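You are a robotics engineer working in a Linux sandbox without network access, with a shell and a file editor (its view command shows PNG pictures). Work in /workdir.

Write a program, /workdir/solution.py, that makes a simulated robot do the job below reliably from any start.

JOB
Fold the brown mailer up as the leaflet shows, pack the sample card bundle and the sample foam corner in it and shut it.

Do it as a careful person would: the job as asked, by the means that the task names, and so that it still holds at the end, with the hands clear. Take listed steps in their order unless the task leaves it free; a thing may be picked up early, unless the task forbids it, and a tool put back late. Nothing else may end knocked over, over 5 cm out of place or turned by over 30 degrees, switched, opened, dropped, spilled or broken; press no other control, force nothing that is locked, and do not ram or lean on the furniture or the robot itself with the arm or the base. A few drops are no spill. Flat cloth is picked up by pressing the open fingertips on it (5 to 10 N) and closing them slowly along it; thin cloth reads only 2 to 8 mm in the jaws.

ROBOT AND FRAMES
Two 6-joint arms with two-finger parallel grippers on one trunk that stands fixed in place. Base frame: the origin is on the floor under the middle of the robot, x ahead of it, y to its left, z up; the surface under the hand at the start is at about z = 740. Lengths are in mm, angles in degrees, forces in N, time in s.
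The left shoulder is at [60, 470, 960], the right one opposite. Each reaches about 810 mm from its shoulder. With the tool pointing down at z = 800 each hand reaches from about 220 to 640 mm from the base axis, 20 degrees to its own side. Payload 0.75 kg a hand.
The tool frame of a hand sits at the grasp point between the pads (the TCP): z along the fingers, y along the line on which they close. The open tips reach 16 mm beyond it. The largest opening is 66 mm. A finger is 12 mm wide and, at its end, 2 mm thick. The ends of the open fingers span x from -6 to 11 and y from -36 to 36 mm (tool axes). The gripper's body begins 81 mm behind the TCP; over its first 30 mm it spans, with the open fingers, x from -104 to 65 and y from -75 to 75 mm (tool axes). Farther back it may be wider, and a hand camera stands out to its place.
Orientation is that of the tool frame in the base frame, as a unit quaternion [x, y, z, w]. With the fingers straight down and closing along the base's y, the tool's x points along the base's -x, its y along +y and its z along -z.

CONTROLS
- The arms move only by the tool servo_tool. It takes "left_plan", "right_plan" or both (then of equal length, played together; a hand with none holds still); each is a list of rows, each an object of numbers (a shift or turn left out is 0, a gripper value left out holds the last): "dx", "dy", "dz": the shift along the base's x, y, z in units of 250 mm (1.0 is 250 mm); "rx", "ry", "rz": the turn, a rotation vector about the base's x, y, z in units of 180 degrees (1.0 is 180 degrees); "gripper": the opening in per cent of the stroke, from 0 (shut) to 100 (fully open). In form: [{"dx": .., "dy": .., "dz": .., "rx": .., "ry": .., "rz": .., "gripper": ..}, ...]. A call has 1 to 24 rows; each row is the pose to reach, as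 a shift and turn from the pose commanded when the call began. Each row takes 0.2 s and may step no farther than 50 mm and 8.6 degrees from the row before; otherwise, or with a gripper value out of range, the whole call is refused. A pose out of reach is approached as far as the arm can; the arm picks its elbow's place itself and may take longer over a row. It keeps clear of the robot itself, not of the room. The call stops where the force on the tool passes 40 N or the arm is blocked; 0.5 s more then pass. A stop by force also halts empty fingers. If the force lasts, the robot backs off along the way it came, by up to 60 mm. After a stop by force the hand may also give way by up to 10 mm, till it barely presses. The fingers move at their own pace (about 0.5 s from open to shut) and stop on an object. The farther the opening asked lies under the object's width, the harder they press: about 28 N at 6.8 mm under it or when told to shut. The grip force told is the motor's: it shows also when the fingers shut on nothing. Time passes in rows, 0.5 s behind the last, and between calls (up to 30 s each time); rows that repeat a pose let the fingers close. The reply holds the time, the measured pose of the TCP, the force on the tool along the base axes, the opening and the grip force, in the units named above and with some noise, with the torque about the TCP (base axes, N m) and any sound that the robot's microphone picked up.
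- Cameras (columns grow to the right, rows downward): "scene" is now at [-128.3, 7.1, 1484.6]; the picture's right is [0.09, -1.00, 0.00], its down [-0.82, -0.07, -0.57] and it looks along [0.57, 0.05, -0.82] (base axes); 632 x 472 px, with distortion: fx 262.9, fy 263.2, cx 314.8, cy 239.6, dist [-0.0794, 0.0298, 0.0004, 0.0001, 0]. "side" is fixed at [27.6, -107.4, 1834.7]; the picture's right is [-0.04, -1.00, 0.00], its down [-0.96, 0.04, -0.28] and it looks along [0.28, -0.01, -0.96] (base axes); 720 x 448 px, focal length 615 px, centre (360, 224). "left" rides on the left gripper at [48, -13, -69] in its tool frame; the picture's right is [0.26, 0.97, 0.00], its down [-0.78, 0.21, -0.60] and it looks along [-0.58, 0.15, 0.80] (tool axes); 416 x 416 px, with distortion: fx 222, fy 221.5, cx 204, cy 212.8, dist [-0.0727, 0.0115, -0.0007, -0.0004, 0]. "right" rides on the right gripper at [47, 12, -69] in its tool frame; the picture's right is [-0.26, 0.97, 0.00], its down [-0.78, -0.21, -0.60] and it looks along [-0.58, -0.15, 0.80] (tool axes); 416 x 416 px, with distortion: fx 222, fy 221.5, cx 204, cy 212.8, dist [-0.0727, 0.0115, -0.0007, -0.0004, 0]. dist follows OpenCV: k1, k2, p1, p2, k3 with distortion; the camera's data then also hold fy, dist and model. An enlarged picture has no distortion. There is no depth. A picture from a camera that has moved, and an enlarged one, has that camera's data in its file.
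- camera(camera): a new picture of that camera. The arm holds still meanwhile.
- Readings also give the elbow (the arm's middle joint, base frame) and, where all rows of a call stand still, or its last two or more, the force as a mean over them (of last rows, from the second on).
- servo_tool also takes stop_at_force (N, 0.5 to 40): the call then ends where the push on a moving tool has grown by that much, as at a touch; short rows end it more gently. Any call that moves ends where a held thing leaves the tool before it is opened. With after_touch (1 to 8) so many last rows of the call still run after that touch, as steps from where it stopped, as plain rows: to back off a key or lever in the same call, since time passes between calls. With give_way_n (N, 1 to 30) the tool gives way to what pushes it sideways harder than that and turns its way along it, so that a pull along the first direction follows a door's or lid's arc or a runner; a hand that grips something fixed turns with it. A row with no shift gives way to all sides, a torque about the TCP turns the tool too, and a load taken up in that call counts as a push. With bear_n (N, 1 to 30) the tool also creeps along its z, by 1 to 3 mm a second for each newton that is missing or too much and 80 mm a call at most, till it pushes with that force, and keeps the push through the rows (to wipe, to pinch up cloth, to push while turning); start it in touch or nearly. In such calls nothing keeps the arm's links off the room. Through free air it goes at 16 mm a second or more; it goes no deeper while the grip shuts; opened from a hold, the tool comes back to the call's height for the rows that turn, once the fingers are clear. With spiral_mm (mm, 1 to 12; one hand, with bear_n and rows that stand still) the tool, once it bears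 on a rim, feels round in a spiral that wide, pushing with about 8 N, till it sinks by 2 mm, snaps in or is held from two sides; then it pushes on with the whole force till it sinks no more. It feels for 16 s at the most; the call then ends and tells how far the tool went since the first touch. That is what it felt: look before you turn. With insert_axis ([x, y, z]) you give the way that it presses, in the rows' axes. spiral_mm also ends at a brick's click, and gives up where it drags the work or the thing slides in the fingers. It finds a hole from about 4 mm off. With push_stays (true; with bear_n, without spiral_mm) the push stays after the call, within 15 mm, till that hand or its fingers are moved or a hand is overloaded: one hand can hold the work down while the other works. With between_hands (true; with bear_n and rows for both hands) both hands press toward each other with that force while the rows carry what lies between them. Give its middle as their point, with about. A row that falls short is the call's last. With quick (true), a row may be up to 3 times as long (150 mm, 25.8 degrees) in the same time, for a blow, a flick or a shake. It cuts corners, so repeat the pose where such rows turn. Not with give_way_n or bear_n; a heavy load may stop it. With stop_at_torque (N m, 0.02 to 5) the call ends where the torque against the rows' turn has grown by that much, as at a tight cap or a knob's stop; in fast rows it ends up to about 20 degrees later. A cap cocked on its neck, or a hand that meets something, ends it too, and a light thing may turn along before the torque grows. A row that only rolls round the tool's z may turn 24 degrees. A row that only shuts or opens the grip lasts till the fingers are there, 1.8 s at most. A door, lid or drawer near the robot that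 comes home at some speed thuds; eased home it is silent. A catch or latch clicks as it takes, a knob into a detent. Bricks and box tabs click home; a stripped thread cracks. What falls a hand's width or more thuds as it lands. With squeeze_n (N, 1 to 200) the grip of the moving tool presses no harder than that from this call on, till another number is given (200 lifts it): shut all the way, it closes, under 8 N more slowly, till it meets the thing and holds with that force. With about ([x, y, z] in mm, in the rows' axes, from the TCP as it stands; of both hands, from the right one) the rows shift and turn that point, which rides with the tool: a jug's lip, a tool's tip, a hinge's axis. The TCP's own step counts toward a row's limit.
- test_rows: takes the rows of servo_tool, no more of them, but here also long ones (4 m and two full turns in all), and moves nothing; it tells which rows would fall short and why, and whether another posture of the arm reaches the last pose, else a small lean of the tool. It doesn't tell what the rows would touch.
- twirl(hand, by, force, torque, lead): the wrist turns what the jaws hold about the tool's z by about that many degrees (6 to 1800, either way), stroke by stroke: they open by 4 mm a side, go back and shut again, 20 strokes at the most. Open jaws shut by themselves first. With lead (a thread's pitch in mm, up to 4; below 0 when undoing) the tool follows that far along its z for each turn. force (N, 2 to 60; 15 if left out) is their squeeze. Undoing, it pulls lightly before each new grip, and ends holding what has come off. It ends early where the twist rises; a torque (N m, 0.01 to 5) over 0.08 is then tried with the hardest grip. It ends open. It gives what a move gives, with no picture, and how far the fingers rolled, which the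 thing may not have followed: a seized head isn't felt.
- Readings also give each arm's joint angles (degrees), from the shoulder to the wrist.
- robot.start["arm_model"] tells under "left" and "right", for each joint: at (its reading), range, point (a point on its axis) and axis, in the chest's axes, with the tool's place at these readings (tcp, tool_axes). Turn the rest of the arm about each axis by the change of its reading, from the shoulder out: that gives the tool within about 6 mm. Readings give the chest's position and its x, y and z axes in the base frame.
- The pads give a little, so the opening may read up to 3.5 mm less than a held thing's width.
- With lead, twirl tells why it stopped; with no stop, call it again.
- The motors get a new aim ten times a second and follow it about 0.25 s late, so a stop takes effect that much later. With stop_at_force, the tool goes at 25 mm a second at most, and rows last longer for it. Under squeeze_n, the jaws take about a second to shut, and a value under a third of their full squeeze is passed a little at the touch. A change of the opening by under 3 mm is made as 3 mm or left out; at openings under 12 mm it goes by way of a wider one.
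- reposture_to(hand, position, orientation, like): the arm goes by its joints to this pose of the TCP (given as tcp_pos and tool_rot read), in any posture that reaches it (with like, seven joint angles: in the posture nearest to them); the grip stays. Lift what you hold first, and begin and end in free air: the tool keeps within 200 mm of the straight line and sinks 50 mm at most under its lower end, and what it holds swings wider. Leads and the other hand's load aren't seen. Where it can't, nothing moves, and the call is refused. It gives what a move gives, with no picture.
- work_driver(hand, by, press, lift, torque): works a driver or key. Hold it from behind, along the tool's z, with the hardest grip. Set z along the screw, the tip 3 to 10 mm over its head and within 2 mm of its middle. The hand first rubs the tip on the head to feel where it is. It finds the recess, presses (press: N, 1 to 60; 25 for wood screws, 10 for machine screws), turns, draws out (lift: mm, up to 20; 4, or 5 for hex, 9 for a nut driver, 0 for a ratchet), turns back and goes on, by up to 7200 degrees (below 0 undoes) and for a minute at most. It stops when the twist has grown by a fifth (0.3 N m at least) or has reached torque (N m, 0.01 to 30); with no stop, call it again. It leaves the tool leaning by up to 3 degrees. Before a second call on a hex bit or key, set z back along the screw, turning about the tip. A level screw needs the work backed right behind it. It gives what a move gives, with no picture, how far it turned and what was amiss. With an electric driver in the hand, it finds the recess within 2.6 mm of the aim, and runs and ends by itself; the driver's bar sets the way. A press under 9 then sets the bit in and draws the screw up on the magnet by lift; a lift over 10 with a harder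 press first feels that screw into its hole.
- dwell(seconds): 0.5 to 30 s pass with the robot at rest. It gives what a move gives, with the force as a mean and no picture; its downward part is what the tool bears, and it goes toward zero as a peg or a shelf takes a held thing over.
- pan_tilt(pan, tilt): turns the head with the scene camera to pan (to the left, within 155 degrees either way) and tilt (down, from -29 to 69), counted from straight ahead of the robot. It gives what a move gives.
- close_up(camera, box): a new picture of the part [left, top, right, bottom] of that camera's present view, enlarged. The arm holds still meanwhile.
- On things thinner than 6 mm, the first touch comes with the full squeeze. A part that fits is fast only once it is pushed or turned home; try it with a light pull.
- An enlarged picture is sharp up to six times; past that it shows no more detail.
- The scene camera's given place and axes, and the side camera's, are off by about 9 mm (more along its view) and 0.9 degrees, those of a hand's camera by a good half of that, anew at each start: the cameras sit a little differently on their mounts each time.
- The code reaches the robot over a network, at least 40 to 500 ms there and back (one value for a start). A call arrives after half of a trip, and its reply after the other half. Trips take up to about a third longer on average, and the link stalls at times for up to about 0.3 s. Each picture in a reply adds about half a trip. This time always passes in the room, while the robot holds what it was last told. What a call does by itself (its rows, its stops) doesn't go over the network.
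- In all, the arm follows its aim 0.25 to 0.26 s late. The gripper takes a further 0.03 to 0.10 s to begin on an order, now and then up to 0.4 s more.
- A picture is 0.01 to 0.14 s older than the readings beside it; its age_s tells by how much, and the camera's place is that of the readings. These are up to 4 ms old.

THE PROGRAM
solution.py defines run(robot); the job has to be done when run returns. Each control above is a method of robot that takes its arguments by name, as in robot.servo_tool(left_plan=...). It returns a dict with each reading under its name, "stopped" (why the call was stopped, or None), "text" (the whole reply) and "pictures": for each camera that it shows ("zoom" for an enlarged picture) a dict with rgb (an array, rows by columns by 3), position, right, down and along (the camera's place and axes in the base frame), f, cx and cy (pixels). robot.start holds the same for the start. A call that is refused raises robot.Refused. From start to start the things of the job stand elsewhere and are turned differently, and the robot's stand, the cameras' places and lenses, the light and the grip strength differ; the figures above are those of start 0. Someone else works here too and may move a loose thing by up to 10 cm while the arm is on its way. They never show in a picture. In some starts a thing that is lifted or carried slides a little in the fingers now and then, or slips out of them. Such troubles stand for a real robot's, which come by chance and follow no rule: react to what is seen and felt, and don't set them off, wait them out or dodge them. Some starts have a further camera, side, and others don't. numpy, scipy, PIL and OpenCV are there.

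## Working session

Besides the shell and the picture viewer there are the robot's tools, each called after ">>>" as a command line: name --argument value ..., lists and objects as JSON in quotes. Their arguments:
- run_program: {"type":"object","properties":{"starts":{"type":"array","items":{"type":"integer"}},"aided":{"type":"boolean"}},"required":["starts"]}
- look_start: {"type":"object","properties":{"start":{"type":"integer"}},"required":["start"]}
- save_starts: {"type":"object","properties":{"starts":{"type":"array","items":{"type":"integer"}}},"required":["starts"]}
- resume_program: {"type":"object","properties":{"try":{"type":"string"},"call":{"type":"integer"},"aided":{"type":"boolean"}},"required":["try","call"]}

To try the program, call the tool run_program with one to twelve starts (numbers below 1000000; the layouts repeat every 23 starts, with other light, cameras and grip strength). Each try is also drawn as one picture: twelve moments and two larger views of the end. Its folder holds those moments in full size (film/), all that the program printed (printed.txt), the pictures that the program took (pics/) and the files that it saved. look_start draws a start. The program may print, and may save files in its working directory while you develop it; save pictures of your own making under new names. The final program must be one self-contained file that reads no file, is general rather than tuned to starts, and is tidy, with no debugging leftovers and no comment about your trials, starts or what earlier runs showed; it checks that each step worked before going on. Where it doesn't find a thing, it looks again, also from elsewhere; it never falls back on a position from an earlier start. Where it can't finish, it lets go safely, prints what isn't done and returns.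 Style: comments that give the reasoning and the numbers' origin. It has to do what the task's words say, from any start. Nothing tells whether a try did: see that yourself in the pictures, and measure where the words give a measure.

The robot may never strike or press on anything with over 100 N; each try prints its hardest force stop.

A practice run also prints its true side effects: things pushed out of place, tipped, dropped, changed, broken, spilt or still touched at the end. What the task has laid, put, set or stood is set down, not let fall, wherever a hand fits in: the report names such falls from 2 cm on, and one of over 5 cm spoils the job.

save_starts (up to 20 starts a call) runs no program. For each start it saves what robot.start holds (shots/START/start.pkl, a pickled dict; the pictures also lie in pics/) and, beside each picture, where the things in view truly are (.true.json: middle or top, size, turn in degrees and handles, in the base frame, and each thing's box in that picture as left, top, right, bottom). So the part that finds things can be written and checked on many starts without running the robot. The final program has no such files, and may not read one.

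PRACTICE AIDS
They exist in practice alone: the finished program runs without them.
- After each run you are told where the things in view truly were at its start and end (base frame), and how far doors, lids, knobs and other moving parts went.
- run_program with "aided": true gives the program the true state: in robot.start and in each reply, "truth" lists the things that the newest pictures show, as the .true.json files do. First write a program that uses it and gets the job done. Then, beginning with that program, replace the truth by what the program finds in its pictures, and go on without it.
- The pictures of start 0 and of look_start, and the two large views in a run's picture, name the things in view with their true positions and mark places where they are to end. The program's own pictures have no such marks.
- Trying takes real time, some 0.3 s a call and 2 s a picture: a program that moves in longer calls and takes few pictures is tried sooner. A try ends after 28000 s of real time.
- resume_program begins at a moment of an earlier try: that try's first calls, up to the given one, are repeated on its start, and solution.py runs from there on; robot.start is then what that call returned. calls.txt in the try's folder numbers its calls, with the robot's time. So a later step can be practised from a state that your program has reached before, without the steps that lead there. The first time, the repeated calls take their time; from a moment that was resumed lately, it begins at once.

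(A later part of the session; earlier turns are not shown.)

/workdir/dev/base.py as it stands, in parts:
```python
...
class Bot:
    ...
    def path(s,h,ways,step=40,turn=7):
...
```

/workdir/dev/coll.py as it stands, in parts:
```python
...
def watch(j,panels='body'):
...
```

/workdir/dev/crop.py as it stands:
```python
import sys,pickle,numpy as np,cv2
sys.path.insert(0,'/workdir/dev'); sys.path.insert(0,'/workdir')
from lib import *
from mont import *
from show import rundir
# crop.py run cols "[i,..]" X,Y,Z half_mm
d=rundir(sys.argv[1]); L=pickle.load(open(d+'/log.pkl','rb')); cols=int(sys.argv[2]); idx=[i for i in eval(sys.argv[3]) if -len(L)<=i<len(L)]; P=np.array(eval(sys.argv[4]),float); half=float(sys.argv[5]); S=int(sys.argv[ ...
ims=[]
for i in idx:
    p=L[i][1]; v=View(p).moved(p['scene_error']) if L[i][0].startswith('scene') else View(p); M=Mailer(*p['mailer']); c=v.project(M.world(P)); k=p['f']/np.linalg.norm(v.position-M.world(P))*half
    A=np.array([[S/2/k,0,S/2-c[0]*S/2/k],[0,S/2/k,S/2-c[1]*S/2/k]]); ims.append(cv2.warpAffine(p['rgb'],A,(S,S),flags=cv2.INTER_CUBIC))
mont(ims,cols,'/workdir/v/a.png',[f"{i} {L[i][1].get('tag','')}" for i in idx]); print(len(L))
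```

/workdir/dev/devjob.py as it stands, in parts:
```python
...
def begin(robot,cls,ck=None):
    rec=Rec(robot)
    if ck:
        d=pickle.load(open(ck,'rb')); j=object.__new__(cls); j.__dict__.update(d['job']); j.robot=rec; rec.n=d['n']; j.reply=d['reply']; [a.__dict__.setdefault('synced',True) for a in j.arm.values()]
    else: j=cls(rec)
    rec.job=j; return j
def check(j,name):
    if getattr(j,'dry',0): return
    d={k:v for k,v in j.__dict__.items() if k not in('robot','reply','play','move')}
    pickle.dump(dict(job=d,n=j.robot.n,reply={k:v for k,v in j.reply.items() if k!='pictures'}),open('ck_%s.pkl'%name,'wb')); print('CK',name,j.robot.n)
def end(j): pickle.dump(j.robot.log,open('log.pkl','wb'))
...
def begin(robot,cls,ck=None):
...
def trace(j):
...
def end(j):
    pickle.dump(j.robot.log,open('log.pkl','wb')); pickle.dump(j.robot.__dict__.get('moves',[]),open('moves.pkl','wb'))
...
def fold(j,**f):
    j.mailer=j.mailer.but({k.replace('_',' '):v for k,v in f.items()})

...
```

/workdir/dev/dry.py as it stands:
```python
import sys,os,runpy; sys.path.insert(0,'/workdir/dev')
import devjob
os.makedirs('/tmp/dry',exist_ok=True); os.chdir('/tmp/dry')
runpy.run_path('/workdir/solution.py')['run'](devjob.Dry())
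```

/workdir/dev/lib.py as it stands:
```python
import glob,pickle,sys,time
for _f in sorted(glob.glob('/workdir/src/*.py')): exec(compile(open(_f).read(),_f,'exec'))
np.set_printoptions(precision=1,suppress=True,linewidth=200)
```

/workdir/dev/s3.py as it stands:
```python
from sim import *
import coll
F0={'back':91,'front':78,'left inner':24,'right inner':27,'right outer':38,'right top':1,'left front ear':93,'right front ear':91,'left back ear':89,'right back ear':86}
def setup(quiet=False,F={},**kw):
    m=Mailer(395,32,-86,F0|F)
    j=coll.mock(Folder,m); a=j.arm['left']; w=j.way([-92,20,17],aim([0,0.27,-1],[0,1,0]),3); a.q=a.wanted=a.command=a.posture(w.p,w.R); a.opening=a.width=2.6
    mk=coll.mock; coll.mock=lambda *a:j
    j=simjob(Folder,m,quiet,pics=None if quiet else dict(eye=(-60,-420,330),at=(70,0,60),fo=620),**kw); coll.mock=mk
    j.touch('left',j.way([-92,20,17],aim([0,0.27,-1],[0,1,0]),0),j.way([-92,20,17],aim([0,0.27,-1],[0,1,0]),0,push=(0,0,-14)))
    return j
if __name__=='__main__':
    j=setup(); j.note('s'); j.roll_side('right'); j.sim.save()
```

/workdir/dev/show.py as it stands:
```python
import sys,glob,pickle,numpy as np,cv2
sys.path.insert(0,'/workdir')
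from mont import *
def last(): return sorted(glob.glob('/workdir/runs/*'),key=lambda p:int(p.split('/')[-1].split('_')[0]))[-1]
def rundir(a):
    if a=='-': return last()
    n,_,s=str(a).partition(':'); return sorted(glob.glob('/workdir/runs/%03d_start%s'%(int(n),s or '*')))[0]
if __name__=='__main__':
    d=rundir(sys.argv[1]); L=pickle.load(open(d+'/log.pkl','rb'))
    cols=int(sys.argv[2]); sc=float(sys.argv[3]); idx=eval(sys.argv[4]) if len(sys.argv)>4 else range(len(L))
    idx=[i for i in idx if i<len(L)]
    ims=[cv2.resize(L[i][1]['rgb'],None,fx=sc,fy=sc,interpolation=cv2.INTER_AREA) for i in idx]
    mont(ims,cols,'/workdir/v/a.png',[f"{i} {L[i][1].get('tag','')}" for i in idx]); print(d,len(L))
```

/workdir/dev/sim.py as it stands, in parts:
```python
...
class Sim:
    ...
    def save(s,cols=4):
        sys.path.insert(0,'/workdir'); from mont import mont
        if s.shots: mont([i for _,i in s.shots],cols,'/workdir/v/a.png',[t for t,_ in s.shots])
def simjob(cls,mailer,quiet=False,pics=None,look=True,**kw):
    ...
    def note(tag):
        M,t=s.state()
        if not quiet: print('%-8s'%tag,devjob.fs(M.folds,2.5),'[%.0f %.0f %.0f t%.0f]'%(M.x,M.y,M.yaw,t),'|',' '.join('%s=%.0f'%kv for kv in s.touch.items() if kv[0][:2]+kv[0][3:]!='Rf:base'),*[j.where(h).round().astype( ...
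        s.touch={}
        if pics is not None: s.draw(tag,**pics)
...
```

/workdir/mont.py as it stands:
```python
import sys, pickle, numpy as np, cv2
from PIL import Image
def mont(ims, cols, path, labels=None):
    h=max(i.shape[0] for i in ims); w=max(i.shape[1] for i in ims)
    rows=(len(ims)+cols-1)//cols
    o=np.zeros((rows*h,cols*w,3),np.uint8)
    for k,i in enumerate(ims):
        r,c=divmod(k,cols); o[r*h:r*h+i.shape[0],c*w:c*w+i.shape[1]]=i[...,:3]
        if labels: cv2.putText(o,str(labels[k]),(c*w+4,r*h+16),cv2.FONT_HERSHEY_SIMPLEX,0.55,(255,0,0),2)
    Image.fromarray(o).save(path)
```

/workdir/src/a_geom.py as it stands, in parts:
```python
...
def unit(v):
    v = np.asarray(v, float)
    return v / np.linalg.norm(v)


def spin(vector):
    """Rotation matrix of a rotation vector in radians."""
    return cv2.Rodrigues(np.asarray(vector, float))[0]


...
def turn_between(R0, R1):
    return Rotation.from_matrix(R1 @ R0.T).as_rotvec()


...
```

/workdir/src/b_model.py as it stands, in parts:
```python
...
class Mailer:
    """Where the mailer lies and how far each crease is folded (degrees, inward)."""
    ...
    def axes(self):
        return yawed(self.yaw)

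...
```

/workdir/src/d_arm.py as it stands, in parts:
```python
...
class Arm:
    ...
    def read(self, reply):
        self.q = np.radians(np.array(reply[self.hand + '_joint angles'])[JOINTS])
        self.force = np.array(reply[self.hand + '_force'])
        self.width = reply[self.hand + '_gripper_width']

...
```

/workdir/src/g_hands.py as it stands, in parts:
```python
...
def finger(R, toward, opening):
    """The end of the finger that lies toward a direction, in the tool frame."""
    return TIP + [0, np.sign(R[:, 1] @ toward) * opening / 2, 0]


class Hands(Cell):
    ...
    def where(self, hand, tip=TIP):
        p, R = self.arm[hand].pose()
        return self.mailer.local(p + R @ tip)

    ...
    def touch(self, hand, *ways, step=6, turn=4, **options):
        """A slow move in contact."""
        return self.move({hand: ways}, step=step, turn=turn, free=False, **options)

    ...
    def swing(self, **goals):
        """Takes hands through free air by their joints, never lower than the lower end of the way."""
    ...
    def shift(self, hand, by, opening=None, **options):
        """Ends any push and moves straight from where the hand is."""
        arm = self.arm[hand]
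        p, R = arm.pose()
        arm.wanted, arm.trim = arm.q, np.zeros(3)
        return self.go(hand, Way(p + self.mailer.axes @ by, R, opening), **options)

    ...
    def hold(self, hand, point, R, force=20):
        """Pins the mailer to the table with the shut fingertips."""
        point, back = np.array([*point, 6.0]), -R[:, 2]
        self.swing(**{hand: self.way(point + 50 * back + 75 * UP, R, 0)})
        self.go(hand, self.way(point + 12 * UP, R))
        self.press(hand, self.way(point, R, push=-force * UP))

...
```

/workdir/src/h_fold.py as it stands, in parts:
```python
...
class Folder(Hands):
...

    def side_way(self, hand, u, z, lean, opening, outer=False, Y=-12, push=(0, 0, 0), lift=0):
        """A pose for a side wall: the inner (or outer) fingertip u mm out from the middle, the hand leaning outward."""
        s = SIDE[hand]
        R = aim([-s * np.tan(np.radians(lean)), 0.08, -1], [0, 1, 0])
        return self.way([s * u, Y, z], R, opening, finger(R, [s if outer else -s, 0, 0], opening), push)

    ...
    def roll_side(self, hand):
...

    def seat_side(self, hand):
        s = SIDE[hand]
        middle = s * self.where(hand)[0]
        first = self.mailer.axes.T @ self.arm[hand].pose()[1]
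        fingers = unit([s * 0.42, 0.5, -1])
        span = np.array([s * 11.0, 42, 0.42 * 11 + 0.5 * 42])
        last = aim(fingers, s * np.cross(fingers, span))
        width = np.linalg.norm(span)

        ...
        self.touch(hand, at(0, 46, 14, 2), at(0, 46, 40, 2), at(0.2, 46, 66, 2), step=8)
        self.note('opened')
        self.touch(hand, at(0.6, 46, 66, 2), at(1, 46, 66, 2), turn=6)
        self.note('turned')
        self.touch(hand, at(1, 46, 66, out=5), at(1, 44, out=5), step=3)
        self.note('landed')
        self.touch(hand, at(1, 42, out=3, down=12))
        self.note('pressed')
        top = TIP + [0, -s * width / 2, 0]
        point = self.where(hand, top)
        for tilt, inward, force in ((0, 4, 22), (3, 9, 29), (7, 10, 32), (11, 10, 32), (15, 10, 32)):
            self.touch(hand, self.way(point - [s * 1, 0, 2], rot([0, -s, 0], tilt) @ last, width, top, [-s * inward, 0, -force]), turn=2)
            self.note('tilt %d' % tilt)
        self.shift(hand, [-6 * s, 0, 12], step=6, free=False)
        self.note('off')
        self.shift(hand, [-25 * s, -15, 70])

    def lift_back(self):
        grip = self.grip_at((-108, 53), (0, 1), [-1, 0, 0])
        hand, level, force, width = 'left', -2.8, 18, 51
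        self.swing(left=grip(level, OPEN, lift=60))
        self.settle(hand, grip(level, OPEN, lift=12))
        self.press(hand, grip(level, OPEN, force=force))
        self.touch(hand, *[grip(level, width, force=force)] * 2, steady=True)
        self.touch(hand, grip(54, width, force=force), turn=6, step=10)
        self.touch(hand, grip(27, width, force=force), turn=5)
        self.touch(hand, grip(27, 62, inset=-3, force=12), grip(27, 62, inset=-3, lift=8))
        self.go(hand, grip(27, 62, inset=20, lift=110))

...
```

```bash
cd /workdir; python3 - <<'E'
p='src/h_fold.py'; s=open(p).read()
new='''    def crease_side(self, hand, Y=-20, tilt=46):
        """Pinches the narrow top strip and bends it far over, so that it later lies level by itself."""
        s = SIDE[hand]

        def at(u, z, lean, opening, force=0, outer=True):
            R = aim([-s * np.tan(np.radians(lean)), 0, -1], [0, -1, 0])
            return self.way([s * u, Y, z], R, opening, finger(R, [s if outer else -s, 0, 0], opening), -force * UP)

        self.swing(**{hand: at(245, 90, 14, OPEN)})
        self.go(hand, at(236, 12, 14, OPEN))
        self.touch(hand, at(228, 6, 14, OPEN), at(205, 5, 12, OPEN), at(185, 5, 8, 42), at(172, 4, 2, 26))
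        self.note('scooped')
        self.touch(hand, at(167, 2, 0, 20, 6), at(160, 2, 0, 8, 6), at(156.3, 2, 0, 0, 6), at(156.3, 2, 0, 0, 6), step=3)
        self.note('pinched')
        for part in (0.5, 1):
            self.touch(hand, at(156.3 - 2 * part, 2.5, -tilt * part, 0, 6))
            self.note('bent')
        self.touch(hand, at(156.3, 3, 5, 0, 3), turn=6)
        self.touch(hand, at(156.3, 6, 5, 0), at(175, 8, 10, 40))
        self.go(hand, at(185, 100, 10, 40))

    def side_way('''
s=s.replace("    def side_way(",new,1); open(p,'w').write(s)
E
cat > dev/s5.py <<'E'
from sim import *
j=simjob(Folder,Mailer(393,10,-88,{'back':53,'front':20,'left inner':24,'right inner':25}),pics=dict(eye=(120,-520,200),at=(120,0,50),fo=620))
j.hold('left',(-75,10),aim([0.6,0,-1],[0,-1,0]),22); j.note('held')
j.crease_side('right'); j.note('done'); j.sim.save()
E
cd dev; time python3 s5.py
```

```text
held     back=51 front=20 li=24 ri=25 [393 10 -88 t0] | Lf+:base=22 Lf-:base=1
scooped  back=51 front=20 li=24 ri=56 rt=8 [394 15 -88 t0] | Lf+:base=24 Rf-:ri=30 Rf+:ri=14 [170 -11   5]
pinched  back=51 front=20 li=24 ri=79 rt=8 [394 15 -88 t0] | Lf+:base=22 Rf-:ri=11 Rf+:rt=10 Rf+:ri=9 [159 -14   4]
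bent     back=51 front=20 li=24 ri=98 rt=11 [394 15 -88 t0] | Lf+:base=21 Rf+:rt=9 Rf-:ri=11 Rf+:ri=10 [158 -15   5]
   ! crease_side:91 touch:26 r lim=2(j1);
bent     back=51 front=20 li=24 ri=116 rt=16 [394 14 -88 t0] | Lf+:base=21 Rf+:rt=10 Rf-:ri=12 Rf+:ri=12 [156 -16   6]
   ! crease_side:93 touch:26 r lim=7(j1);
done     back=51 front=20 li=24 ri=64 rt=7 [394 14 -88 t0] | Lf+:base=20 Rf+:rt=4 Rf-:ri=12 Rf+:ri=9 rbe:ro=2 [165 -20 104]
real	0m3.769s
user	0m3.646s
sys	0m0.132s
```

```bash
cd /workdir; python3 - <<'E'
p='src/h_fold.py'; s=open(p).read()
s=s.replace('''        self.swing(**{hand: at(245, 90, 14, OPEN)})
        self.go(hand, at(236, 12, 14, OPEN))
        self.touch(hand, at(228, 6, 14, OPEN), at(205, 5, 12, OPEN), at(185, 5, 8, 42), at(172, 4, 2, 26))
''','''        self.swing(**{hand: at(245, 90, 35, OPEN)})
        self.go(hand, at(232, 12, 35, OPEN))
        self.touch(hand, at(222, 6, 35, OPEN), at(188, 5, 35, OPEN), at(178, 5, 15, 46), at(172, 4, 2, 26))
''')
open(p,'w').write(s)
E
cd dev; time python3 s5.py
```

```text
held     back=51 front=20 li=24 ri=25 [393 10 -88 t0] | Lf+:base=22 Lf-:base=1
scooped  back=51 front=20 li=24 ri=65 rt=10 [393 10 -88 t0] | Lf+:base=20 Rf-:ri=2 [161 -19   5]
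pinched  back=51 front=20 li=24 ri=73 rt=14 [393 11 -88 t0] | Lf+:base=21 Rf-:ri=12 Rf+:ro=10 Rf+:rt=21 [161 -20   4]
bent     back=51 front=20 li=24 ri=96 rt=14 [393 11 -88 t0] | Lf+:base=20 Rf+:rt=17 Rf-:ri=17 Rf+:ri=8 [161 -19   5]
   ! crease_side:91 touch:26 r lim=2(j1);
bent     back=51 front=20 li=24 ri=118 rt=15 [393 11 -88 t0] | Lf+:base=20 Rf+:rt=10 Rf-:ri=14 Rf+:ri=11 [160 -19   5]
   ! crease_side:93 touch:26 r lim=7(j1);
done     back=51 front=20 li=24 ri=65 rt=5 [393 11 -88 t0] | Lf+:base=20 Rf+:rt=5 Rf-:ri=14 Rf+:ri=7 rbe:ro=2 [165 -20 104]
real	0m3.668s
user	0m3.687s
sys	0m0.075s
```

View /workdir/v/a.png

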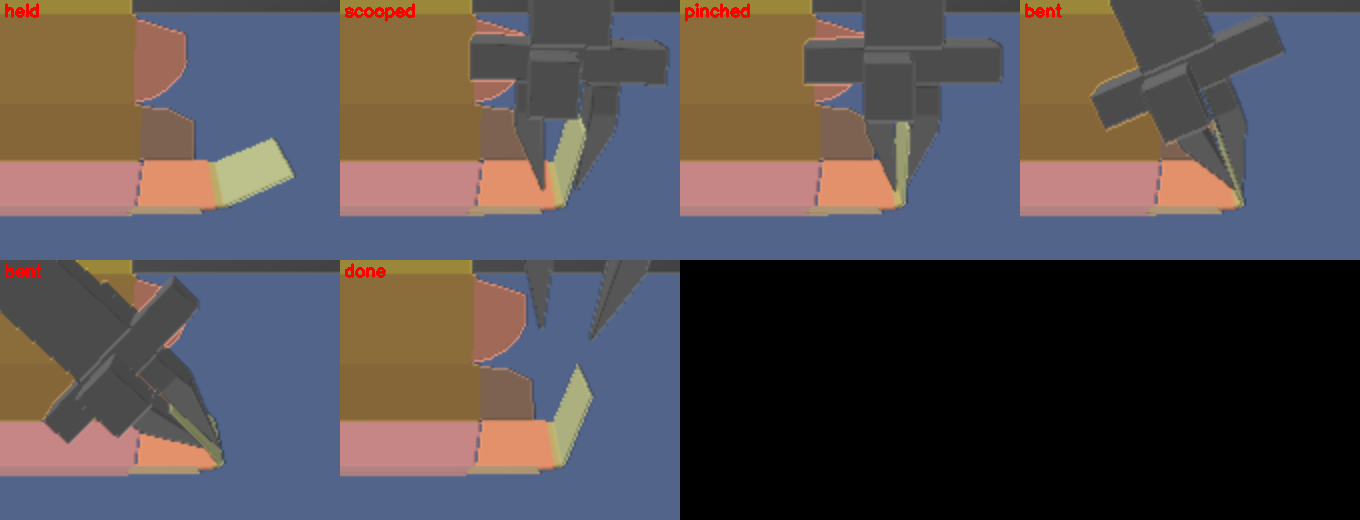

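```bash
cd /workdir; python3 - <<'E'
import re
p='src/h_fold.py'; s=open(p).read()
a=s.index('    def crease_side('); b=s.index('    def side_way(')
new='''    def crease_side(self, hand, Y=0):
        """Pushes the narrow top strip far over, so that it later lies level by itself."""
        s = SIDE[hand]

        def at(u, z, lean, inward=0, down=0):
            return self.way([s * u, Y, z], aim([-s * np.tan(np.radians(lean)), 0, -1], [0, -1, 0]), 0, push=[-s * inward, 0, -down])

        self.swing(**{hand: at(250, 100, 46)})
        self.go(hand, at(238, 12, 46))
        self.touch(hand, at(228, 6, 46), at(180, 4, 46), at(168, 2, 46, 2, 6))
        self.note('under')
        for pose in ((164, 2, 42, 16, 6), (161, 2, 25, 25, 6), (160, 2, 0, 25, 12), (160, 2, -18, 22, 20)):
            self.touch(hand, at(*pose))
            self.note('lean %d' % pose[2])
        self.touch(hand, at(160, 3, 0, 2, 4), at(164, 4, 30), turn=6)
        self.note('back')

'''
s=s[:a]+new+s[b:]; open(p,'w').write(s)
E
cat > dev/s5.py <<'E'
from sim import *
F={'back':54,'front':82,'left inner':24,'right inner':25,'left front ear':93,'right front ear':91,'left back ear':85,'right back ear':80}
j=simjob(Folder,Mailer(393,10,-88,F),pics=dict(eye=(120,-520,200),at=(120,0,50),fo=620),mu=float(sys.argv[1]),mut=float(sys.argv[2]))
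j.hold('left',(-40,0),aim([0.3,0.0,-1],[0,-1,0]),26); j.note('held')
j.crease_side('right'); j.sim.save()
E
cd dev; python3 s5.py 0.5 0.4; python3 s5.py 0.9 0.5
```

```text
held     back=52 front=82 lbe=85 lfe=93 li=24 rbe=80 rfe=91 ri=25 [393 10 -88 t0] | Lf+:base=27 Lf-:base=0
   ! crease_side:84 go:22 r leaflet=6(d405);
   ! crease_side:85 touch:26 r leaflet=3(d405); r table=11(rail);
under    back=52 front=82 lbe=85 lfe=93 li=24 rbe=80 rfe=91 ri=44 ro=8 rt=6 [393 10 -88 t0] | Lf+:base=25 Rf+:ri=1 Rf-:table=13 [170  -1   1]
   ! crease_side:88 touch:26 r leaflet=3(d405);
lean 42  back=52 front=82 lbe=85 lfe=93 li=24 rbe=80 rfe=91 ri=33 ro=32 rt=6 [393 10 -88 t0] | Lf+:base=25 Rf+:ri=5 Rf-:table=23 [142 -17   2]
   ! crease_side:88 touch:26 r leaflet=9(d405);
lean 25  back=52 front=82 lbe=85 lfe=93 li=24 rbe=80 rfe=91 ri=27 ro=65 rt=7 [393 11 -88 t0] | Lf+:base=25 Rf+:ri=7 Rrail:ri=7 Rf+:rt=3 [122 -18  14]
lean 0   back=51 front=82 lbe=85 lfe=93 li=24 rbe=93 rfe=100 ri=43 ro=92 rt=8 [393 11 -88 t0] | Lf+:base=25 Rf+:ri=3 Rrail:ri=2 Rf+:rt=9 rbe:ro=1 rbe:rt=1 rfe:ro=5 [116 -25   7]
lean -18 back=52 front=66 lbe=85 lfe=92 li=24 rbe=113 rfe=123 ri=59 ro=105 rt=10 [393 11 -88 t0] | Lf+:base=25 rfe:ro=26 rbe:rt=2 Rf+:rt=8 Rrail:ri=1 Rf+:ro=9 Rf+:table=5 rbe:ro=2 Rcam:rt=7 Lf+:lfe=1
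   ! crease_side:90 touch:26 r leaflet=3(d405);
back     back=50 front=69 lbe=85 lfe=92 li=24 rbe=81 rfe=92 ri=34 ro=56 rt=8 [393 11 -88 t0] | Lf+:base=25 rfe:ro=12 rbe:ro=1 Rf+:ro=4 Rcam:rt=5 Rf+:rt=2 Rrail:ri=2 rbe:rt=1 Rf+:table=22 [164   0   4]
held     back=52 front=82 lbe=85 lfe=93 li=24 rbe=80 rfe=91 ri=25 [393 10 -88 t0] | Lf+:base=27 Lf-:base=0
   ! crease_side:84 go:22 r leaflet=6(d405);
   ! crease_side:85 touch:26 r leaflet=3(d405); r table=11(rail);
under    back=52 front=82 lbe=85 lfe=93 li=24 rbe=80 rfe=91 ri=50 rt=7 [393 10 -88 t0] | Lf+:base=25 Rf+:ri=3 Rf-:table=11 [175   0   1]
   ! crease_side:88 touch:26 r leaflet=3(d405);
lean 42  back=52 front=82 lbe=85 lfe=93 li=24 rbe=80 rfe=91 ri=54 ro=3 rt=14 [392 12 -88 t0] | Lf+:base=26 Rf+:ri=14 Rf-:table=8 [161  -4   1]
   ! crease_side:88 touch:26 r leaflet=9(d405);
lean 25  back=52 front=82 lbe=85 lfe=93 li=24 rbe=80 rfe=91 ri=53 ro=3 rt=33 [392 19 -89 t0] | Lf+:base=30 Rf+:ri=24 Rf-:table=9 Rf+:table=4 [154  -7   1]
lean 0   back=52 front=82 lbe=85 lfe=93 li=24 rbe=80 rfe=91 ri=53 rt=60 [392 21 -89 t0] | Lf+:base=30 Rf+:ri=25 Rf+:table=5 [153  -7   1]
lean -18 back=52 front=82 lbe=85 lfe=93 li=24 rbe=80 rfe=91 ri=73 rt=58 [392 21 -89 t0] | Lf+:base=28 Rf+:ri=35
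   ! crease_side:90 touch:26 r leaflet=3(d405);
back     back=52 front=82 lbe=85 lfe=93 li=24 rbe=80 rfe=91 ri=42 rt=31 [392 21 -89 t0] | Lf+:base=28 Rf+:ri=20 Rf+:table=9 Rf-:table=1 [165   0   4]
```

```bash
cd /workdir; python3 - <<'E'
p='src/h_fold.py'; s=open(p).read()
a=s.index('    def seat_side('); b=s.index('    def lift_back(')
new='''    def seat_side(self, hand, reach=8, out=10, forces=((8, 12), (6, 20), (4, 27), (2, 32))):
        s = SIDE[hand]
        middle = s * self.where(hand)[0]
        first = self.mailer.axes.T @ self.arm[hand].pose()[1]
        fingers = unit([s * 0.5, 0.55, -1])
        span = np.array([s * reach, 46, 0.5 * reach + 0.55 * 46])
        last = aim(fingers, s * np.cross(fingers, span))
        width = np.linalg.norm(span)

        def at(part, z, opening=width, out=out, down=0):
            R = spin(part * turn_between(first, last)) @ first
            # The corner of the inner fingertip that is nearest to the wall stays on the wall's face.
            corner = TIP + [6 * np.clip(4 * s * R[0, 0], -1, 1), s * opening / 2, 0]
            return self.way([s * (middle - 4.5), -12, z], R, opening, corner, [s * out, 0, -down])

        self.touch(hand, at(0, 42, 9), at(0, 42, 14), at(0, 42, 40), at(0.2, 44, 66), step=8)
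        self.note('opened')
        self.touch(hand, at(0.6, 44, 66), at(1, 44, 66), turn=6)
        self.note('turned')
        self.touch(hand, at(1, 44), at(1, 40), step=3)
        self.note('landed')
        for out, down in forces:
            self.touch(hand, at(1, 36, out=out, down=down))
            self.note('pressed %d' % down)
        self.shift(hand, [-4 * s, 0, 10], step=6, free=False)
        self.note('off')
        self.shift(hand, [0, -15, 60])

'''
s=s[:a]+new+s[b:]; open(p,'w').write(s)
E
cat > dev/s4.py <<'E'
from s3 import *
j=setup(F={'front':int(sys.argv[1])},mu=float(sys.argv[2]),mut=0.4); j.roll_side('right')
W=lambda z,F:j.way([90,-4,z],aim([0,0.47,-1],[0,-1,0]),0,push=(0,0,-F))
j.touch('right',W(44,0),W(34,12),W(34,0),W(34,0)); j.note('sq')
j.shift('left',[0,0,0],30); j.shift('left',[0,-25,110]); j.hold('left',(-135,-10),aim([0.5,0.1,-1],[0,-1,0]),18); j.note('held'); j.seat_side('right'); j.sim.save()
E
cd dev; python3 s4.py 89 0.8 | sed -E 's/ (lbe|lfe|li)=-?[0-9]+//g' | cut -c1-250
```

```text
roll 107 back=91 front=89 lw=-4 lid=-12 rbe=89 rfe=91 ri=56 ro=60 rt=12 [401 34 -82 t0] | Lf-:lbe=9 Lf+:lbe=11 Lf+:lfe=1 Lcam:lw=2 rbe:ro=1 base:rbe=1 lbe:lo=1 Rf+:ri=2 [-96  15   8] [142  -4  88]
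roll 74  back=91 front=89 lw=-5 lid=-12 rbe=89 rfe=91 ri=74 ro=74 rt=17 [401 35 -81 t0] | Lcam:lw=1 Lf-:lbe=7 Lf+:lbe=10 rbe:ro=0 Rf+:ri=2 [-97  15   7] [109  -3  76]
roll 60  back=91 front=89 lw=-5 lid=-12 rbe=89 rfe=90 ri=100 ro=77 rt=18 [401 36 -81 t0] | Lcam:lw=1 Lf-:lbe=7 Lf+:lbe=10 rbe:ro=0 Rf+:ri=4 rfe:ri=2 rbe:ri=2 Rf-:ro=3 Rf-:rt=1 [-98  15   6] [83 -2 57]
roll 66  back=91 front=89 lw=-4 lid=-11 rbe=89 rfe=90 ri=113 ro=83 rt=19 [401 36 -81 t0] | Lcam:lw=1 Lf-:lbe=5 Lf+:lbe=5 rbe:ro=0 Rf-:ro=5 Rf+:ri=4 rfe:ri=2 rbe:ri=3 [-98  15   6] [82 -1 50]
roll 80  back=91 front=89 lw=-4 lid=-11 rbe=89 rfe=89 ri=134 ro=89 rt=19 [401 36 -81 t0] | rfe:ri=3 Lcam:lw=1 Lf-:lbe=7 Lf+:lbe=10 rbe:ro=1 rbe:ri=5 Rf-:ro=7 Rf+:ri=6 [-98  15   5] [84 -2 48]
roll 86  back=91 front=89 lw=-4 lid=-11 rbe=90 rfe=90 ri=141 ro=91 rt=32 [401 36 -81 t0] | rfe:ri=14 Lcam:lw=1 Lf-:lbe=7 Lf+:lbe=10 rbe:ro=9 rbe:ri=16 Rf-:ro=15 Rf+:ri=15 rfe:ro=8 [-98  14   5] [87 -2 47]
sq       back=91 front=89 lw=-3 lid=-11 rbe=90 rfe=90 ri=137 ro=91 rt=42 [401 40 -82 t0] | rfe:ro=13 rfe:ri=20 Lcam:lw=2 Lf-:lbe=9 Lf+:lbe=10 rbe:ro=15 rbe:ri=22 Rf-:ro=32 Rf+:ri=35 [-101   16    4] [84 -3 43]
held     back=88 front=86 lid=-8 rbe=90 rfe=90 ri=137 ro=91 rt=43 [407 36 -86 t0] | Lf+:base=19 rfe:ro=17 rfe:ri=24 Lcam:lw=5 rbe:ro=21 rbe:ri=23 Rf-:ro=34 Rf+:ri=35 Lf+:lo=18 [87 -3 38]
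opened   back=88 front=86 lid=-8 rbe=90 rfe=90 ri=134 ro=91 rt=45 [406 28 -86 t1] | rfe:ro=13 rfe:ri=14 rbe:ro=15 rbe:ri=16 Lf+:lo=15 Rf-:ro=17 Rf+:ri=12 [122   4  46]
turned   back=88 front=86 lid=-8 rbe=90 rfe=90 ri=134 ro=91 rt=44 [406 27 -86 t0] | rfe:ro=5 rfe:ri=7 rbe:ro=6 rbe:ri=8 Lf+:lo=14 Rf+:ri=7 [92 23 55]
landed   back=88 front=86 lid=-8 rbe=90 rfe=90 ri=133 ro=91 rt=44 [406 27 -86 t0] | rfe:ro=2 rfe:ri=6 rbe:ro=2 rbe:ri=7 Lf+:lo=14 Rf+:ri=7 Rf-:rt=4 [91 21 56]
pressed 12 back=88 front=87 lid=-8 rbe=89 rfe=89 ri=124 ro=90 rt=52 [406 27 -86 t0] | rfe:ro=0 rfe:ri=3 rbe:ro=1 rbe:ri=4 Lf+:lo=14 Rf-:rt=18 Rf+:ri=4 [90 21 54]
pressed 20 back=88 front=87 lid=-8 rbe=89 rfe=89 ri=101 ro=89 rt=73 [406 27 -86 t0] | rfe:ri=1 rbe:ro=1 rbe:ri=2 Lf+:lo=15 Rf-:rt=23 Rf+:ri=2
pressed 27 back=88 front=86 lid=-8 rbe=89 rfe=89 ri=84 ro=89 rt=89 [406 27 -86 t0] | rfe:ri=1 rbe:ro=1 rbe:ri=2 Lf+:lo=15 Rf-:rt=26 Rf+:ri=1 Rf+:front=2
pressed 32 back=88 front=85 lid=-8 rbe=89 rfe=89 ri=77 ro=89 rt=94 [406 26 -86 t0] | Rf+:front=4 rfe:ri=1 rbe:ro=1 rbe:ri=2 Lf+:lo=15 Rf-:rt=28 Rf+:ri=0 base:ri=1
off      back=88 front=86 lid=-8 rbe=89 rfe=89 ri=90 ro=85 rt=54 [406 26 -86 t0] | rfe:ri=2 rbe:ro=1 rbe:ri=2 Lf+:lo=15 Rf-:rt=24 Rf+:ri=2 Rf-:ri=14 [79 18 62]
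```

```bash
cd /workdir; python3 - <<'E'
p='src/h_fold.py'; s=open(p).read()
s=s.replace("def seat_side(self, hand, reach=8, out=10, forces=((8, 12), (6, 20), (4, 27), (2, 32))):","def seat_side(self, hand, reach=7, out=10, forces=((0, 8, 12), (3, 6, 20), (7, 3, 27), (11, 0, 31), (14, 0, 33))):")
s=s.replace('''        for out, down in forces:
            self.touch(hand, at(1, 36, out=out, down=down))
            self.note('pressed %d' % down)
''','''        top = TIP + [0, -s * width / 2, 0]
        point = self.where(hand, top)
        for tilt, out, down in forces:
            self.touch(hand, self.way(point - [s * tilt / 6, 0, 2 + tilt / 3], rot([0, -s, 0], tilt) @ last, width, top, [s * out, 0, -down]), turn=2)
            self.note('pressed %d' % down)
''')
s=s.replace("        self.shift(hand, [0, -15, 60])\n","        self.shift(hand, [s * 10, -25, 50])\n")
open(p,'w').write(s)
E
cd dev; python3 s4.py 89 0.8 | sed -E 's/ (lbe|lfe|li)=-?[0-9]+//g' | cut -c1-250 | tail -9; cd ..
cat > solution.py <<'E'
import sys; sys.path.insert(0,'/workdir/dev')
from devjob import *
from coll import *
def run(robot):
    j=begin(robot,Folder,'/workdir/runs/064_start12/ck_rolled.pkl'); j.mailer=Mailer(401,31,-82,j.mailer.folds); fold(j,front=89)
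    if getattr(j,'dry',0): watch(j)
    try:
        trace(j); h='right'; s=1
        W=lambda z,F:j.way([90,-4,z],aim([0,0.47,-1],[0,-1,0]),0,push=(0,0,-F))
        j.touch(h,W(44,0),W(34,14),W(34,14),squeeze_n=18); j.touch(h,W(j.where(h)[2],0)); j.note('sq')
        j.shift('left',[0,0,0],30); j.shift('left',[0,-25,110]); j.hold('left',(-135,-10),aim([0.5,0.1,-1],[0,-1,0]),22); j.note('held'); check(j,'held')
        j.touch(h,W(j.where(h)[2],0),squeeze_n=200)
        j.seat_side('right')
    except Failed as e: print('FAILED',e)
    finally: end(j)
E
python3 dev/dry.py
```

```text
landed   back=88 front=86 lid=-8 rbe=90 rfe=90 ri=133 ro=90 rt=44 [406 27 -86 t0] | rfe:ro=2 rfe:ri=6 rbe:ro=2 rbe:ri=7 Lf+:lo=14 Rf+:ri=7 Rf-:rt=6 [91 21 56]
pressed 12 back=88 front=87 lid=-8 rbe=90 rfe=90 ri=131 ro=90 rt=48 [406 26 -86 t0] | rfe:ro=1 rfe:ri=5 rbe:ro=1 rbe:ri=6 Lf+:lo=14 Rf-:rt=16 Rf+:ri=6 [91 21 55]
pressed 20 back=88 front=87 lid=-8 rbe=89 rfe=89 ri=115 ro=90 rt=65 [406 26 -86 t0] | rfe:ro=0 rfe:ri=4 rbe:ro=1 rbe:ri=4 Lf+:lo=14 Rf-:rt=20 Rf+:ri=6
   ! seat_side:151 touch:26 r lim=8(j1);
pressed 27 back=88 front=84 lid=-8 rbe=89 rfe=89 ri=96 ro=89 rt=85 [406 26 -86 t0] | rfe:ri=2 rbe:ro=1 rbe:ri=4 Lf+:lo=15 Rf-:rt=21 Rf+:ri=4 Rf+:front=2
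   ! seat_side:151 touch:26 r lim=4(j1);
pressed 31 back=88 front=78 lid=-8 rbe=89 rfe=90 ri=108 ro=89 rt=71 [406 26 -86 t0] | Rf+:front=14 rfe:ri=6 rbe:ro=1 rbe:ri=10 Lf+:lo=15 Rf-:rt=23 Rf+:ri=3 base:ri=1 rfe:rt=11 Rf-:ri=23 rfe:ro=2
   ! seat_side:151 touch:26 r lim=0(j1);
pressed 33 back=88 front=77 lid=-8 rbe=89 rfe=90 ri=113 ro=89 rt=68 [406 26 -87 t0] | Rf+:front=15 rfe:rt=24 rfe:ri=8 rbe:ro=1 rbe:ri=9 Lf+:lo=15 Rf-:ri=4 Rf+:ri=9 Rrail:front=14
   ! shift:51 go:22 l cam:lid=0; l cam:left wing=-1;
   ! seat_side:142 touch:26 r d405:flap=5;
   ! seat_side:144 touch:26 r d405:flap=-1; r d405:lid=2;
   ! seat_side:151 touch:26 arms=18(rail/d405);
   ! seat_side:151 touch:26 arms=15(rail/d405); r lim=5(j1);
   ! seat_side:151 touch:26 arms=14(rail/d405); r lim=2(j1);
   ! shift:51 go:22 arms=8(rail/d405); r lim=2(j1);
   ! shift:51 go:22 arms=17(rail/d405);Traceback (most recent call last):
  File "/workdir/dev/s4.py", line 5, in <module>
    j.shift('left',[0,0,0],30); j.shift('left',[0,-25,110]); j.hold('left',(-135,-10),aim([0.5,0.1,-1],[0,-1,0]),18); j.note('held'); j.seat_side('right'); j.sim.save()
                                                                                                                                      ~~~~~~~~~~~^^^^^^^^^
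  File "/workdir/src/h_fold.py", line 153, in seat_side
    self.shift(hand, [-4 * s, 0, 10], step=6, free=False)
    ~~~~~~~~~~^^^^^^^^^^^^^^^^^^^^^^^^^^^^^^^^^^^^^^^^^^^
  File "/workdir/src/g_hands.py", line 51, in shift
    return self.go(hand, Way(p + self.mailer.axes @ by, R, opening), **options)
           ~~~~~~~^^^^^^^^^^^^^^^^^^^^^^^^^^^^^^^^^^^^^^^^^^^^^^^^^^^^^^^^^^^^^
  File "/workdir/src/g_hands.py", line 22, in go
    return self.move({hand: ways}, **options)
           ~~~~~~~~~^^^^^^^^^^^^^^^^^^^^^^^^^
  File "/workdir/dev/coll.py", line 68, in wm
    return move(ways,**o)
  File "/workdir/src/d_arm.py", line 215, in move
    raise Failed(f'the {hand} arm does not reach {np.round(pose[0] + TABLE)}')
lib.Failed: the right arm does not reach [412. -44. 785.]
```

```bash
cd /workdir; sed -i 's/fingers = unit(\[s \* 0.5, 0.55, -1\])/fingers = unit([s * 0.46, 0.5, -1])/; s/span = np.array(\[s \* reach, 46, 0.5 \* reach + 0.55 \* 46\])/span = np.array([s * reach, 44, 0.46 * reach + 0.5 * 44])/; s/(11, 0, 31), (14, 0, 33))/(10, 1, 31), (11, 0, 34))/; s/at(1, 44), at(1, 40), step=3/at(1, 46), at(1, 43), step=3/; s/at(0.6, 44, 66), at(1, 44, 66)/at(0.6, 46, 66), at(1, 46, 66)/' src/h_fold.py; python3 dev/dry.py | tail -4
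```

```text
   ! seat_side:144 touch:26 r d405:flap=-1; r d405:lid=1; r rail:flap=4; r rail:lid=4;
   ! seat_side:151 touch:26 arms=16(rail/d405); r lim=7(j1);
   ! seat_side:151 touch:26 arms=16(rail/d405); r lim=6(j1);
   ! shift:51 go:22 arms=10(rail/d405); r lim=5(j1);
```

>>> resume_program --try "064_start12" --call 311 --aided true

```text
start 12: the program ran to its end; ended at 668 s after 32 calls; force stops 0; side effects: sample box left side is still touched; picture: runs/065_start12/film.png
truly, at the start (base frame, mm): brown mailer middle [387.0, 130.0, 741.0], turned -88.0 degrees; sample card bundle middle [391.0, 453.0, 748.0], turned 55.0 degrees; brown mailer inside top [391.0, 130.0, 743.0], turned -88.0 degrees; sample foam corner middle [531.0, -172.0, 748.0], turned 33.0 degrees; brown mailer right wall top middle [391.0, -30.0, 741.0], turned to 0.0 degrees (shut 90.0, open 0.0); brown mailer right inner wall middle [392.0, -64.0, 741.0], turned to 0.0 degrees (shut 90.0, open 0.0); brown mailer right outer wall middle [391.0, 5.0, 741.0], turned to -0.0 degrees (shut 90.0, open 0.0); brown mailer right front ear middle [304.0, 13.0, 741.0], turned to -0.0 degrees (shut 90.0, open 0.0); brown mailer right back ear middle [477.0, 18.0, 741.0], turned to 0.0 degrees (shut 90.0, open 0.0); brown mailer front wall middle [300.0, 128.0, 741.0], turned to 0.0 degrees (shut 90.0, open 0.0); brown mailer back wall middle [475.0, 132.0, 741.0], turned to -0.0 degrees (shut 90.0, open 0.0); brown mailer left wall top middle [383.0, 290.0, 741.0], turned to 0.0 degrees (shut 90.0, open 0.0); brown mailer left outer wall middle [384.0, 255.0, 741.0], turned to -0.0 degrees (shut 90.0, open 0.0); brown mailer left inner wall middle [382.0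, 324.0, 741.0], turned to 0.0 degrees (shut 90.0, open 0.0); brown mailer left front ear middle [298.0, 243.0, 741.0], turned to -0.0 degrees (shut 90.0, open 0.0); brown mailer right lid wing middle [565.0, 30.0, 741.0], turned to 0.0 degrees (shut 90.0, open 0.0)
truly, at the end (base frame, mm): brown mailer middle [409.0, 26.0, 742.0], turned -75.0 degrees; sample card bundle middle [391.0, 453.0, 748.0], turned 55.0 degrees; brown mailer inside top [413.0, 27.0, 743.0], turned -75.0 degrees; sample foam corner middle [531.0, -172.0, 748.0], turned 33.0 degrees; brown mailer left wall top middle [367.0, 180.0, 742.0], turned to 1.1 degrees (shut 90.0, open 0.0); brown mailer left outer wall middle [376.0, 147.0, 741.0], turned to -0.0 degrees (shut 90.0, open 0.0); brown mailer left inner wall middle [359.0, 211.0, 755.0], turned to 24.0 degrees (shut 90.0, open 0.0); brown mailer right inner wall middle [436.0, -74.0, 809.0], turned to 76.8 degrees (shut 90.0, open 0.0); brown mailer left front ear middle [353.0, 102.0, 774.0], turned to 93.1 degrees (shut 90.0, open 0.0); brown mailer left back ear middle [433.0, 130.0, 780.0], turned to 81.8 degrees (shut 90.0, open 0.0); brown mailer right wall top middle [444.0, -102.0, 795.0], turned to 30.6 degrees (shut 90.0, open 0.0); brown mailer right front ear middle [400.0, -70.0, 774.0], turned to 89.3 degrees (shut 90.0, open 0.0); brown mailer right outer wall middle [439.0, -83.0, 766.0], turned to 51.8 degrees (shut 90.0, open 0.0); brown mailer right back ear middle [483.0, -53.0, 780.0], turned to 77.4 degrees (shut 90.0, open 0.0); brown mailer front wall middle [352.0, 10.0, 773.0], turned to 84.8 degrees (shut 90.0, open 0.0); brown mailer right lid wing middle [551.0, -44.0, 842.0], turned to -1.3 degrees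 (shut 90.0, open 0.0)
truly, parts that move: brown mailer right wall top turns from 90 (shut) to 0 (open) degrees: 0 at the start, 0 to 59.8 on the way, 30.6 at the end; brown mailer right inner wall turns from 90 (shut) to 0 (open) degrees: 0 at the start, 0 to 137.6 on the way, 76.8 at the end; brown mailer right outer wall turns from 90 (shut) to 0 (open) degrees: -0 at the start, -0 to 90.5 on the way, 51.8 at the end; brown mailer right front ear turns from 90 (shut) to 0 (open) degrees: -0 at the start, -0 to 91.3 on the way, 89.3 at the end; brown mailer right back ear turns from 90 (shut) to 0 (open) degrees: 0 at the start, 0 to 90.3 on the way, 77.4 at the end; brown mailer front wall turns from 90 (shut) to 0 (open) degrees: 0 at the start, 0 to 88.9 on the way, 84.8 at the end; brown mailer back wall turns from 90 (shut) to 0 (open) degrees: -0 at the start, -0 to 91.9 on the way, 84.4 at the end; brown mailer left wall top turns from 90 (shut) to 0 (open) degrees: 0 at the start, 0 to 1.1 on the way, 1.1 at the end
  sq l[-92,22,17] w2 F[-2,-1,18] r[91,-4,36] w10 F[0,-1,-3] | lbe=84 lfe=88 li=24 lw=-2 rbe=90 rfe=90 ri=124 ro=90 rt=53 [400,30,-80,1]
  held l[-135,-9,5] w0 F[5,3,27] r[88,0,43] w8 F[-1,-1,-2] | front=89 lbe=82 lfe=93 li=24 lo=3 rbe=90 rfe=90 ri=120 ro=90 rt=59 [405,33,-82,3]
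CK held 321
  opened l[-134,-10,5] w0 F[6,4,21] r[116,1,46] w66 F[-9,-2,-1] | front=86 lbe=82 lfe=93 li=24 lo=2 rbe=90 rfe=90 ri=122 ro=90 rt=57 [401,31,-83,2]
  turned l[-133,-11,5] w0 F[7,3,22] r[87,27,61] w66 F[-10,0,1] | back=88 lbe=82 lfe=93 li=24 lo=4 rbe=90 rfe=90 ri=120 ro=90 rt=59 [405,31,-81,4]
  landed l[-132,-13,4] w0 F[7,3,20] r[90,27,60] w59 F[-14,8,4] | back=88 lbe=82 lfe=93 li=24 lo=4 rbe=90 rfe=90 ri=121 ro=90 rt=59 [406,30,-79,4]
  pressed 12 l[-128,-19,4] w0 F[10,0,20] r[96,31,49] w58 F[-13,4,7] | back=88 lbe=82 lfe=93 li=24 rbe=90 rfe=90 ri=121 ro=90 rt=58 [407,27,-77,0]
  pressed 20 l[-128,-20,4] w0 F[10,2,19] r[96,32,48] w58 F[-10,2,15] | back=88 lbe=82 lfe=93 li=24 rbe=90 rfe=90 ri=121 ro=90 rt=58 [407,26,-76,0]
  pressed 27 l[-127,-20,4] w0 F[8,0,21] r[95,33,49] w58 F[-10,4,20] | back=88 lbe=82 lfe=93 li=24 rbe=90 rfe=90 ri=120 ro=90 rt=59 [408,26,-76,0]
STOP 335 stopped in row 2 (right hand): the arm was blocked (hand on something outside); the commanded pose is now the measured one
  pressed 31 l[-127,-21,4] w0 F[10,1,24] r[94,37,50] w54 F[-5,5,1] | back=88 lbe=82 lfe=93 li=24 rbe=90 rfe=90 ri=120 ro=90 rt=60 [409,26,-75,0]
STOP 338 stopped in row 9 (right hand): the arm was blocked (hand on something outside); the commanded pose is now the measured one
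  pressed 34 l[-127,-21,4] w0 F[7,0,25] r[93,38,52] w53 F[-4,2,2] | back=88 lbe=82 lfe=93 li=24 rbe=90 rfe=90 ri=120 ro=90 rt=60 [409,26,-75,0]
  off l[-127,-21,4] w0 F[8,-1,27] r[85,34,58] w51 F[2,-3,0] | back=84 lbe=82 lfe=93 li=24 rbe=89 rfe=89 ri=111 ro=89 rt=47 [409,26,-75,0]
```

```bash
cd /workdir; python3 dev/crop.py 65 4 "[1,2,3,4,5,7,9,10]" "(50,0,50)" 120 340
```

```text
11
```

View /workdir/v/a.png

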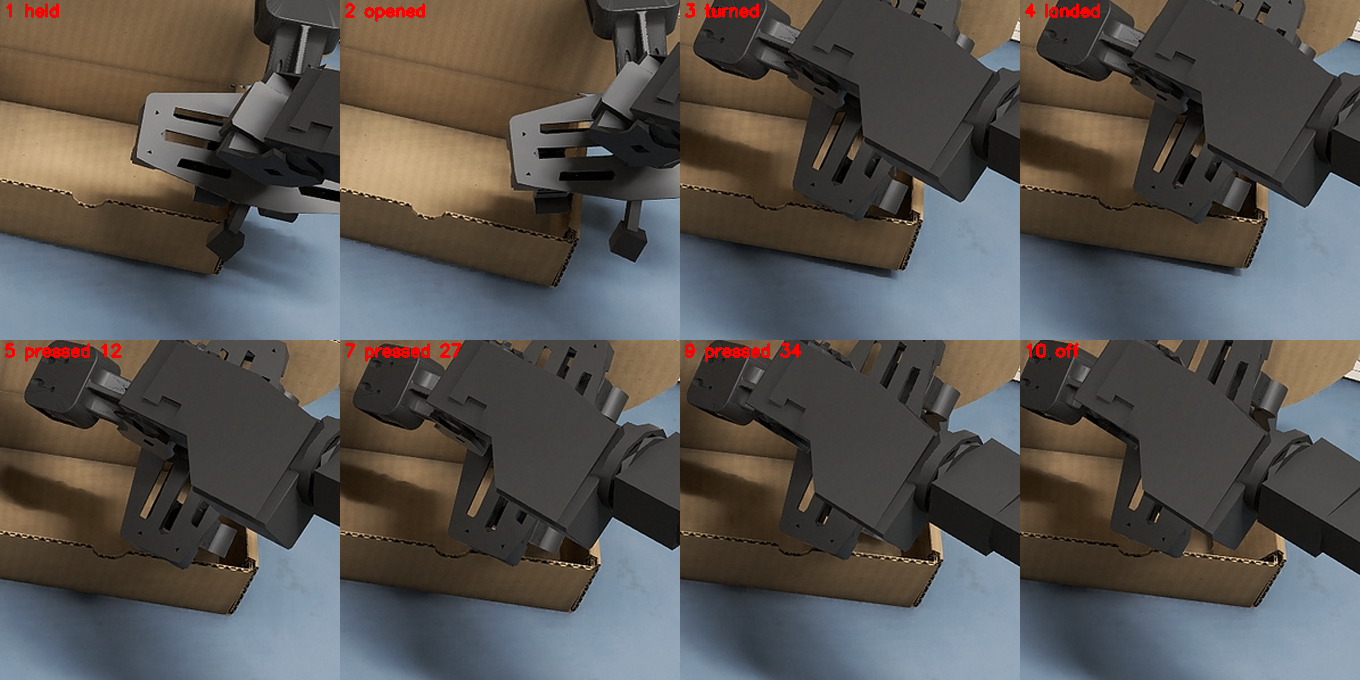

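```bash
cd /workdir; ls runs/065_start12/film | tail -5; python3 -c "
from PIL import Image
im=Image.open('runs/065_start12/film.png'); print(im.size); w,h=im.size; im.crop((0,int(h*0.6),w,h)).save('v/a.png')"
```

```text
07_650s.png
08_650s.png
09_650s.png
10_668s.png
11_668s.png
(1280, 1000)
```

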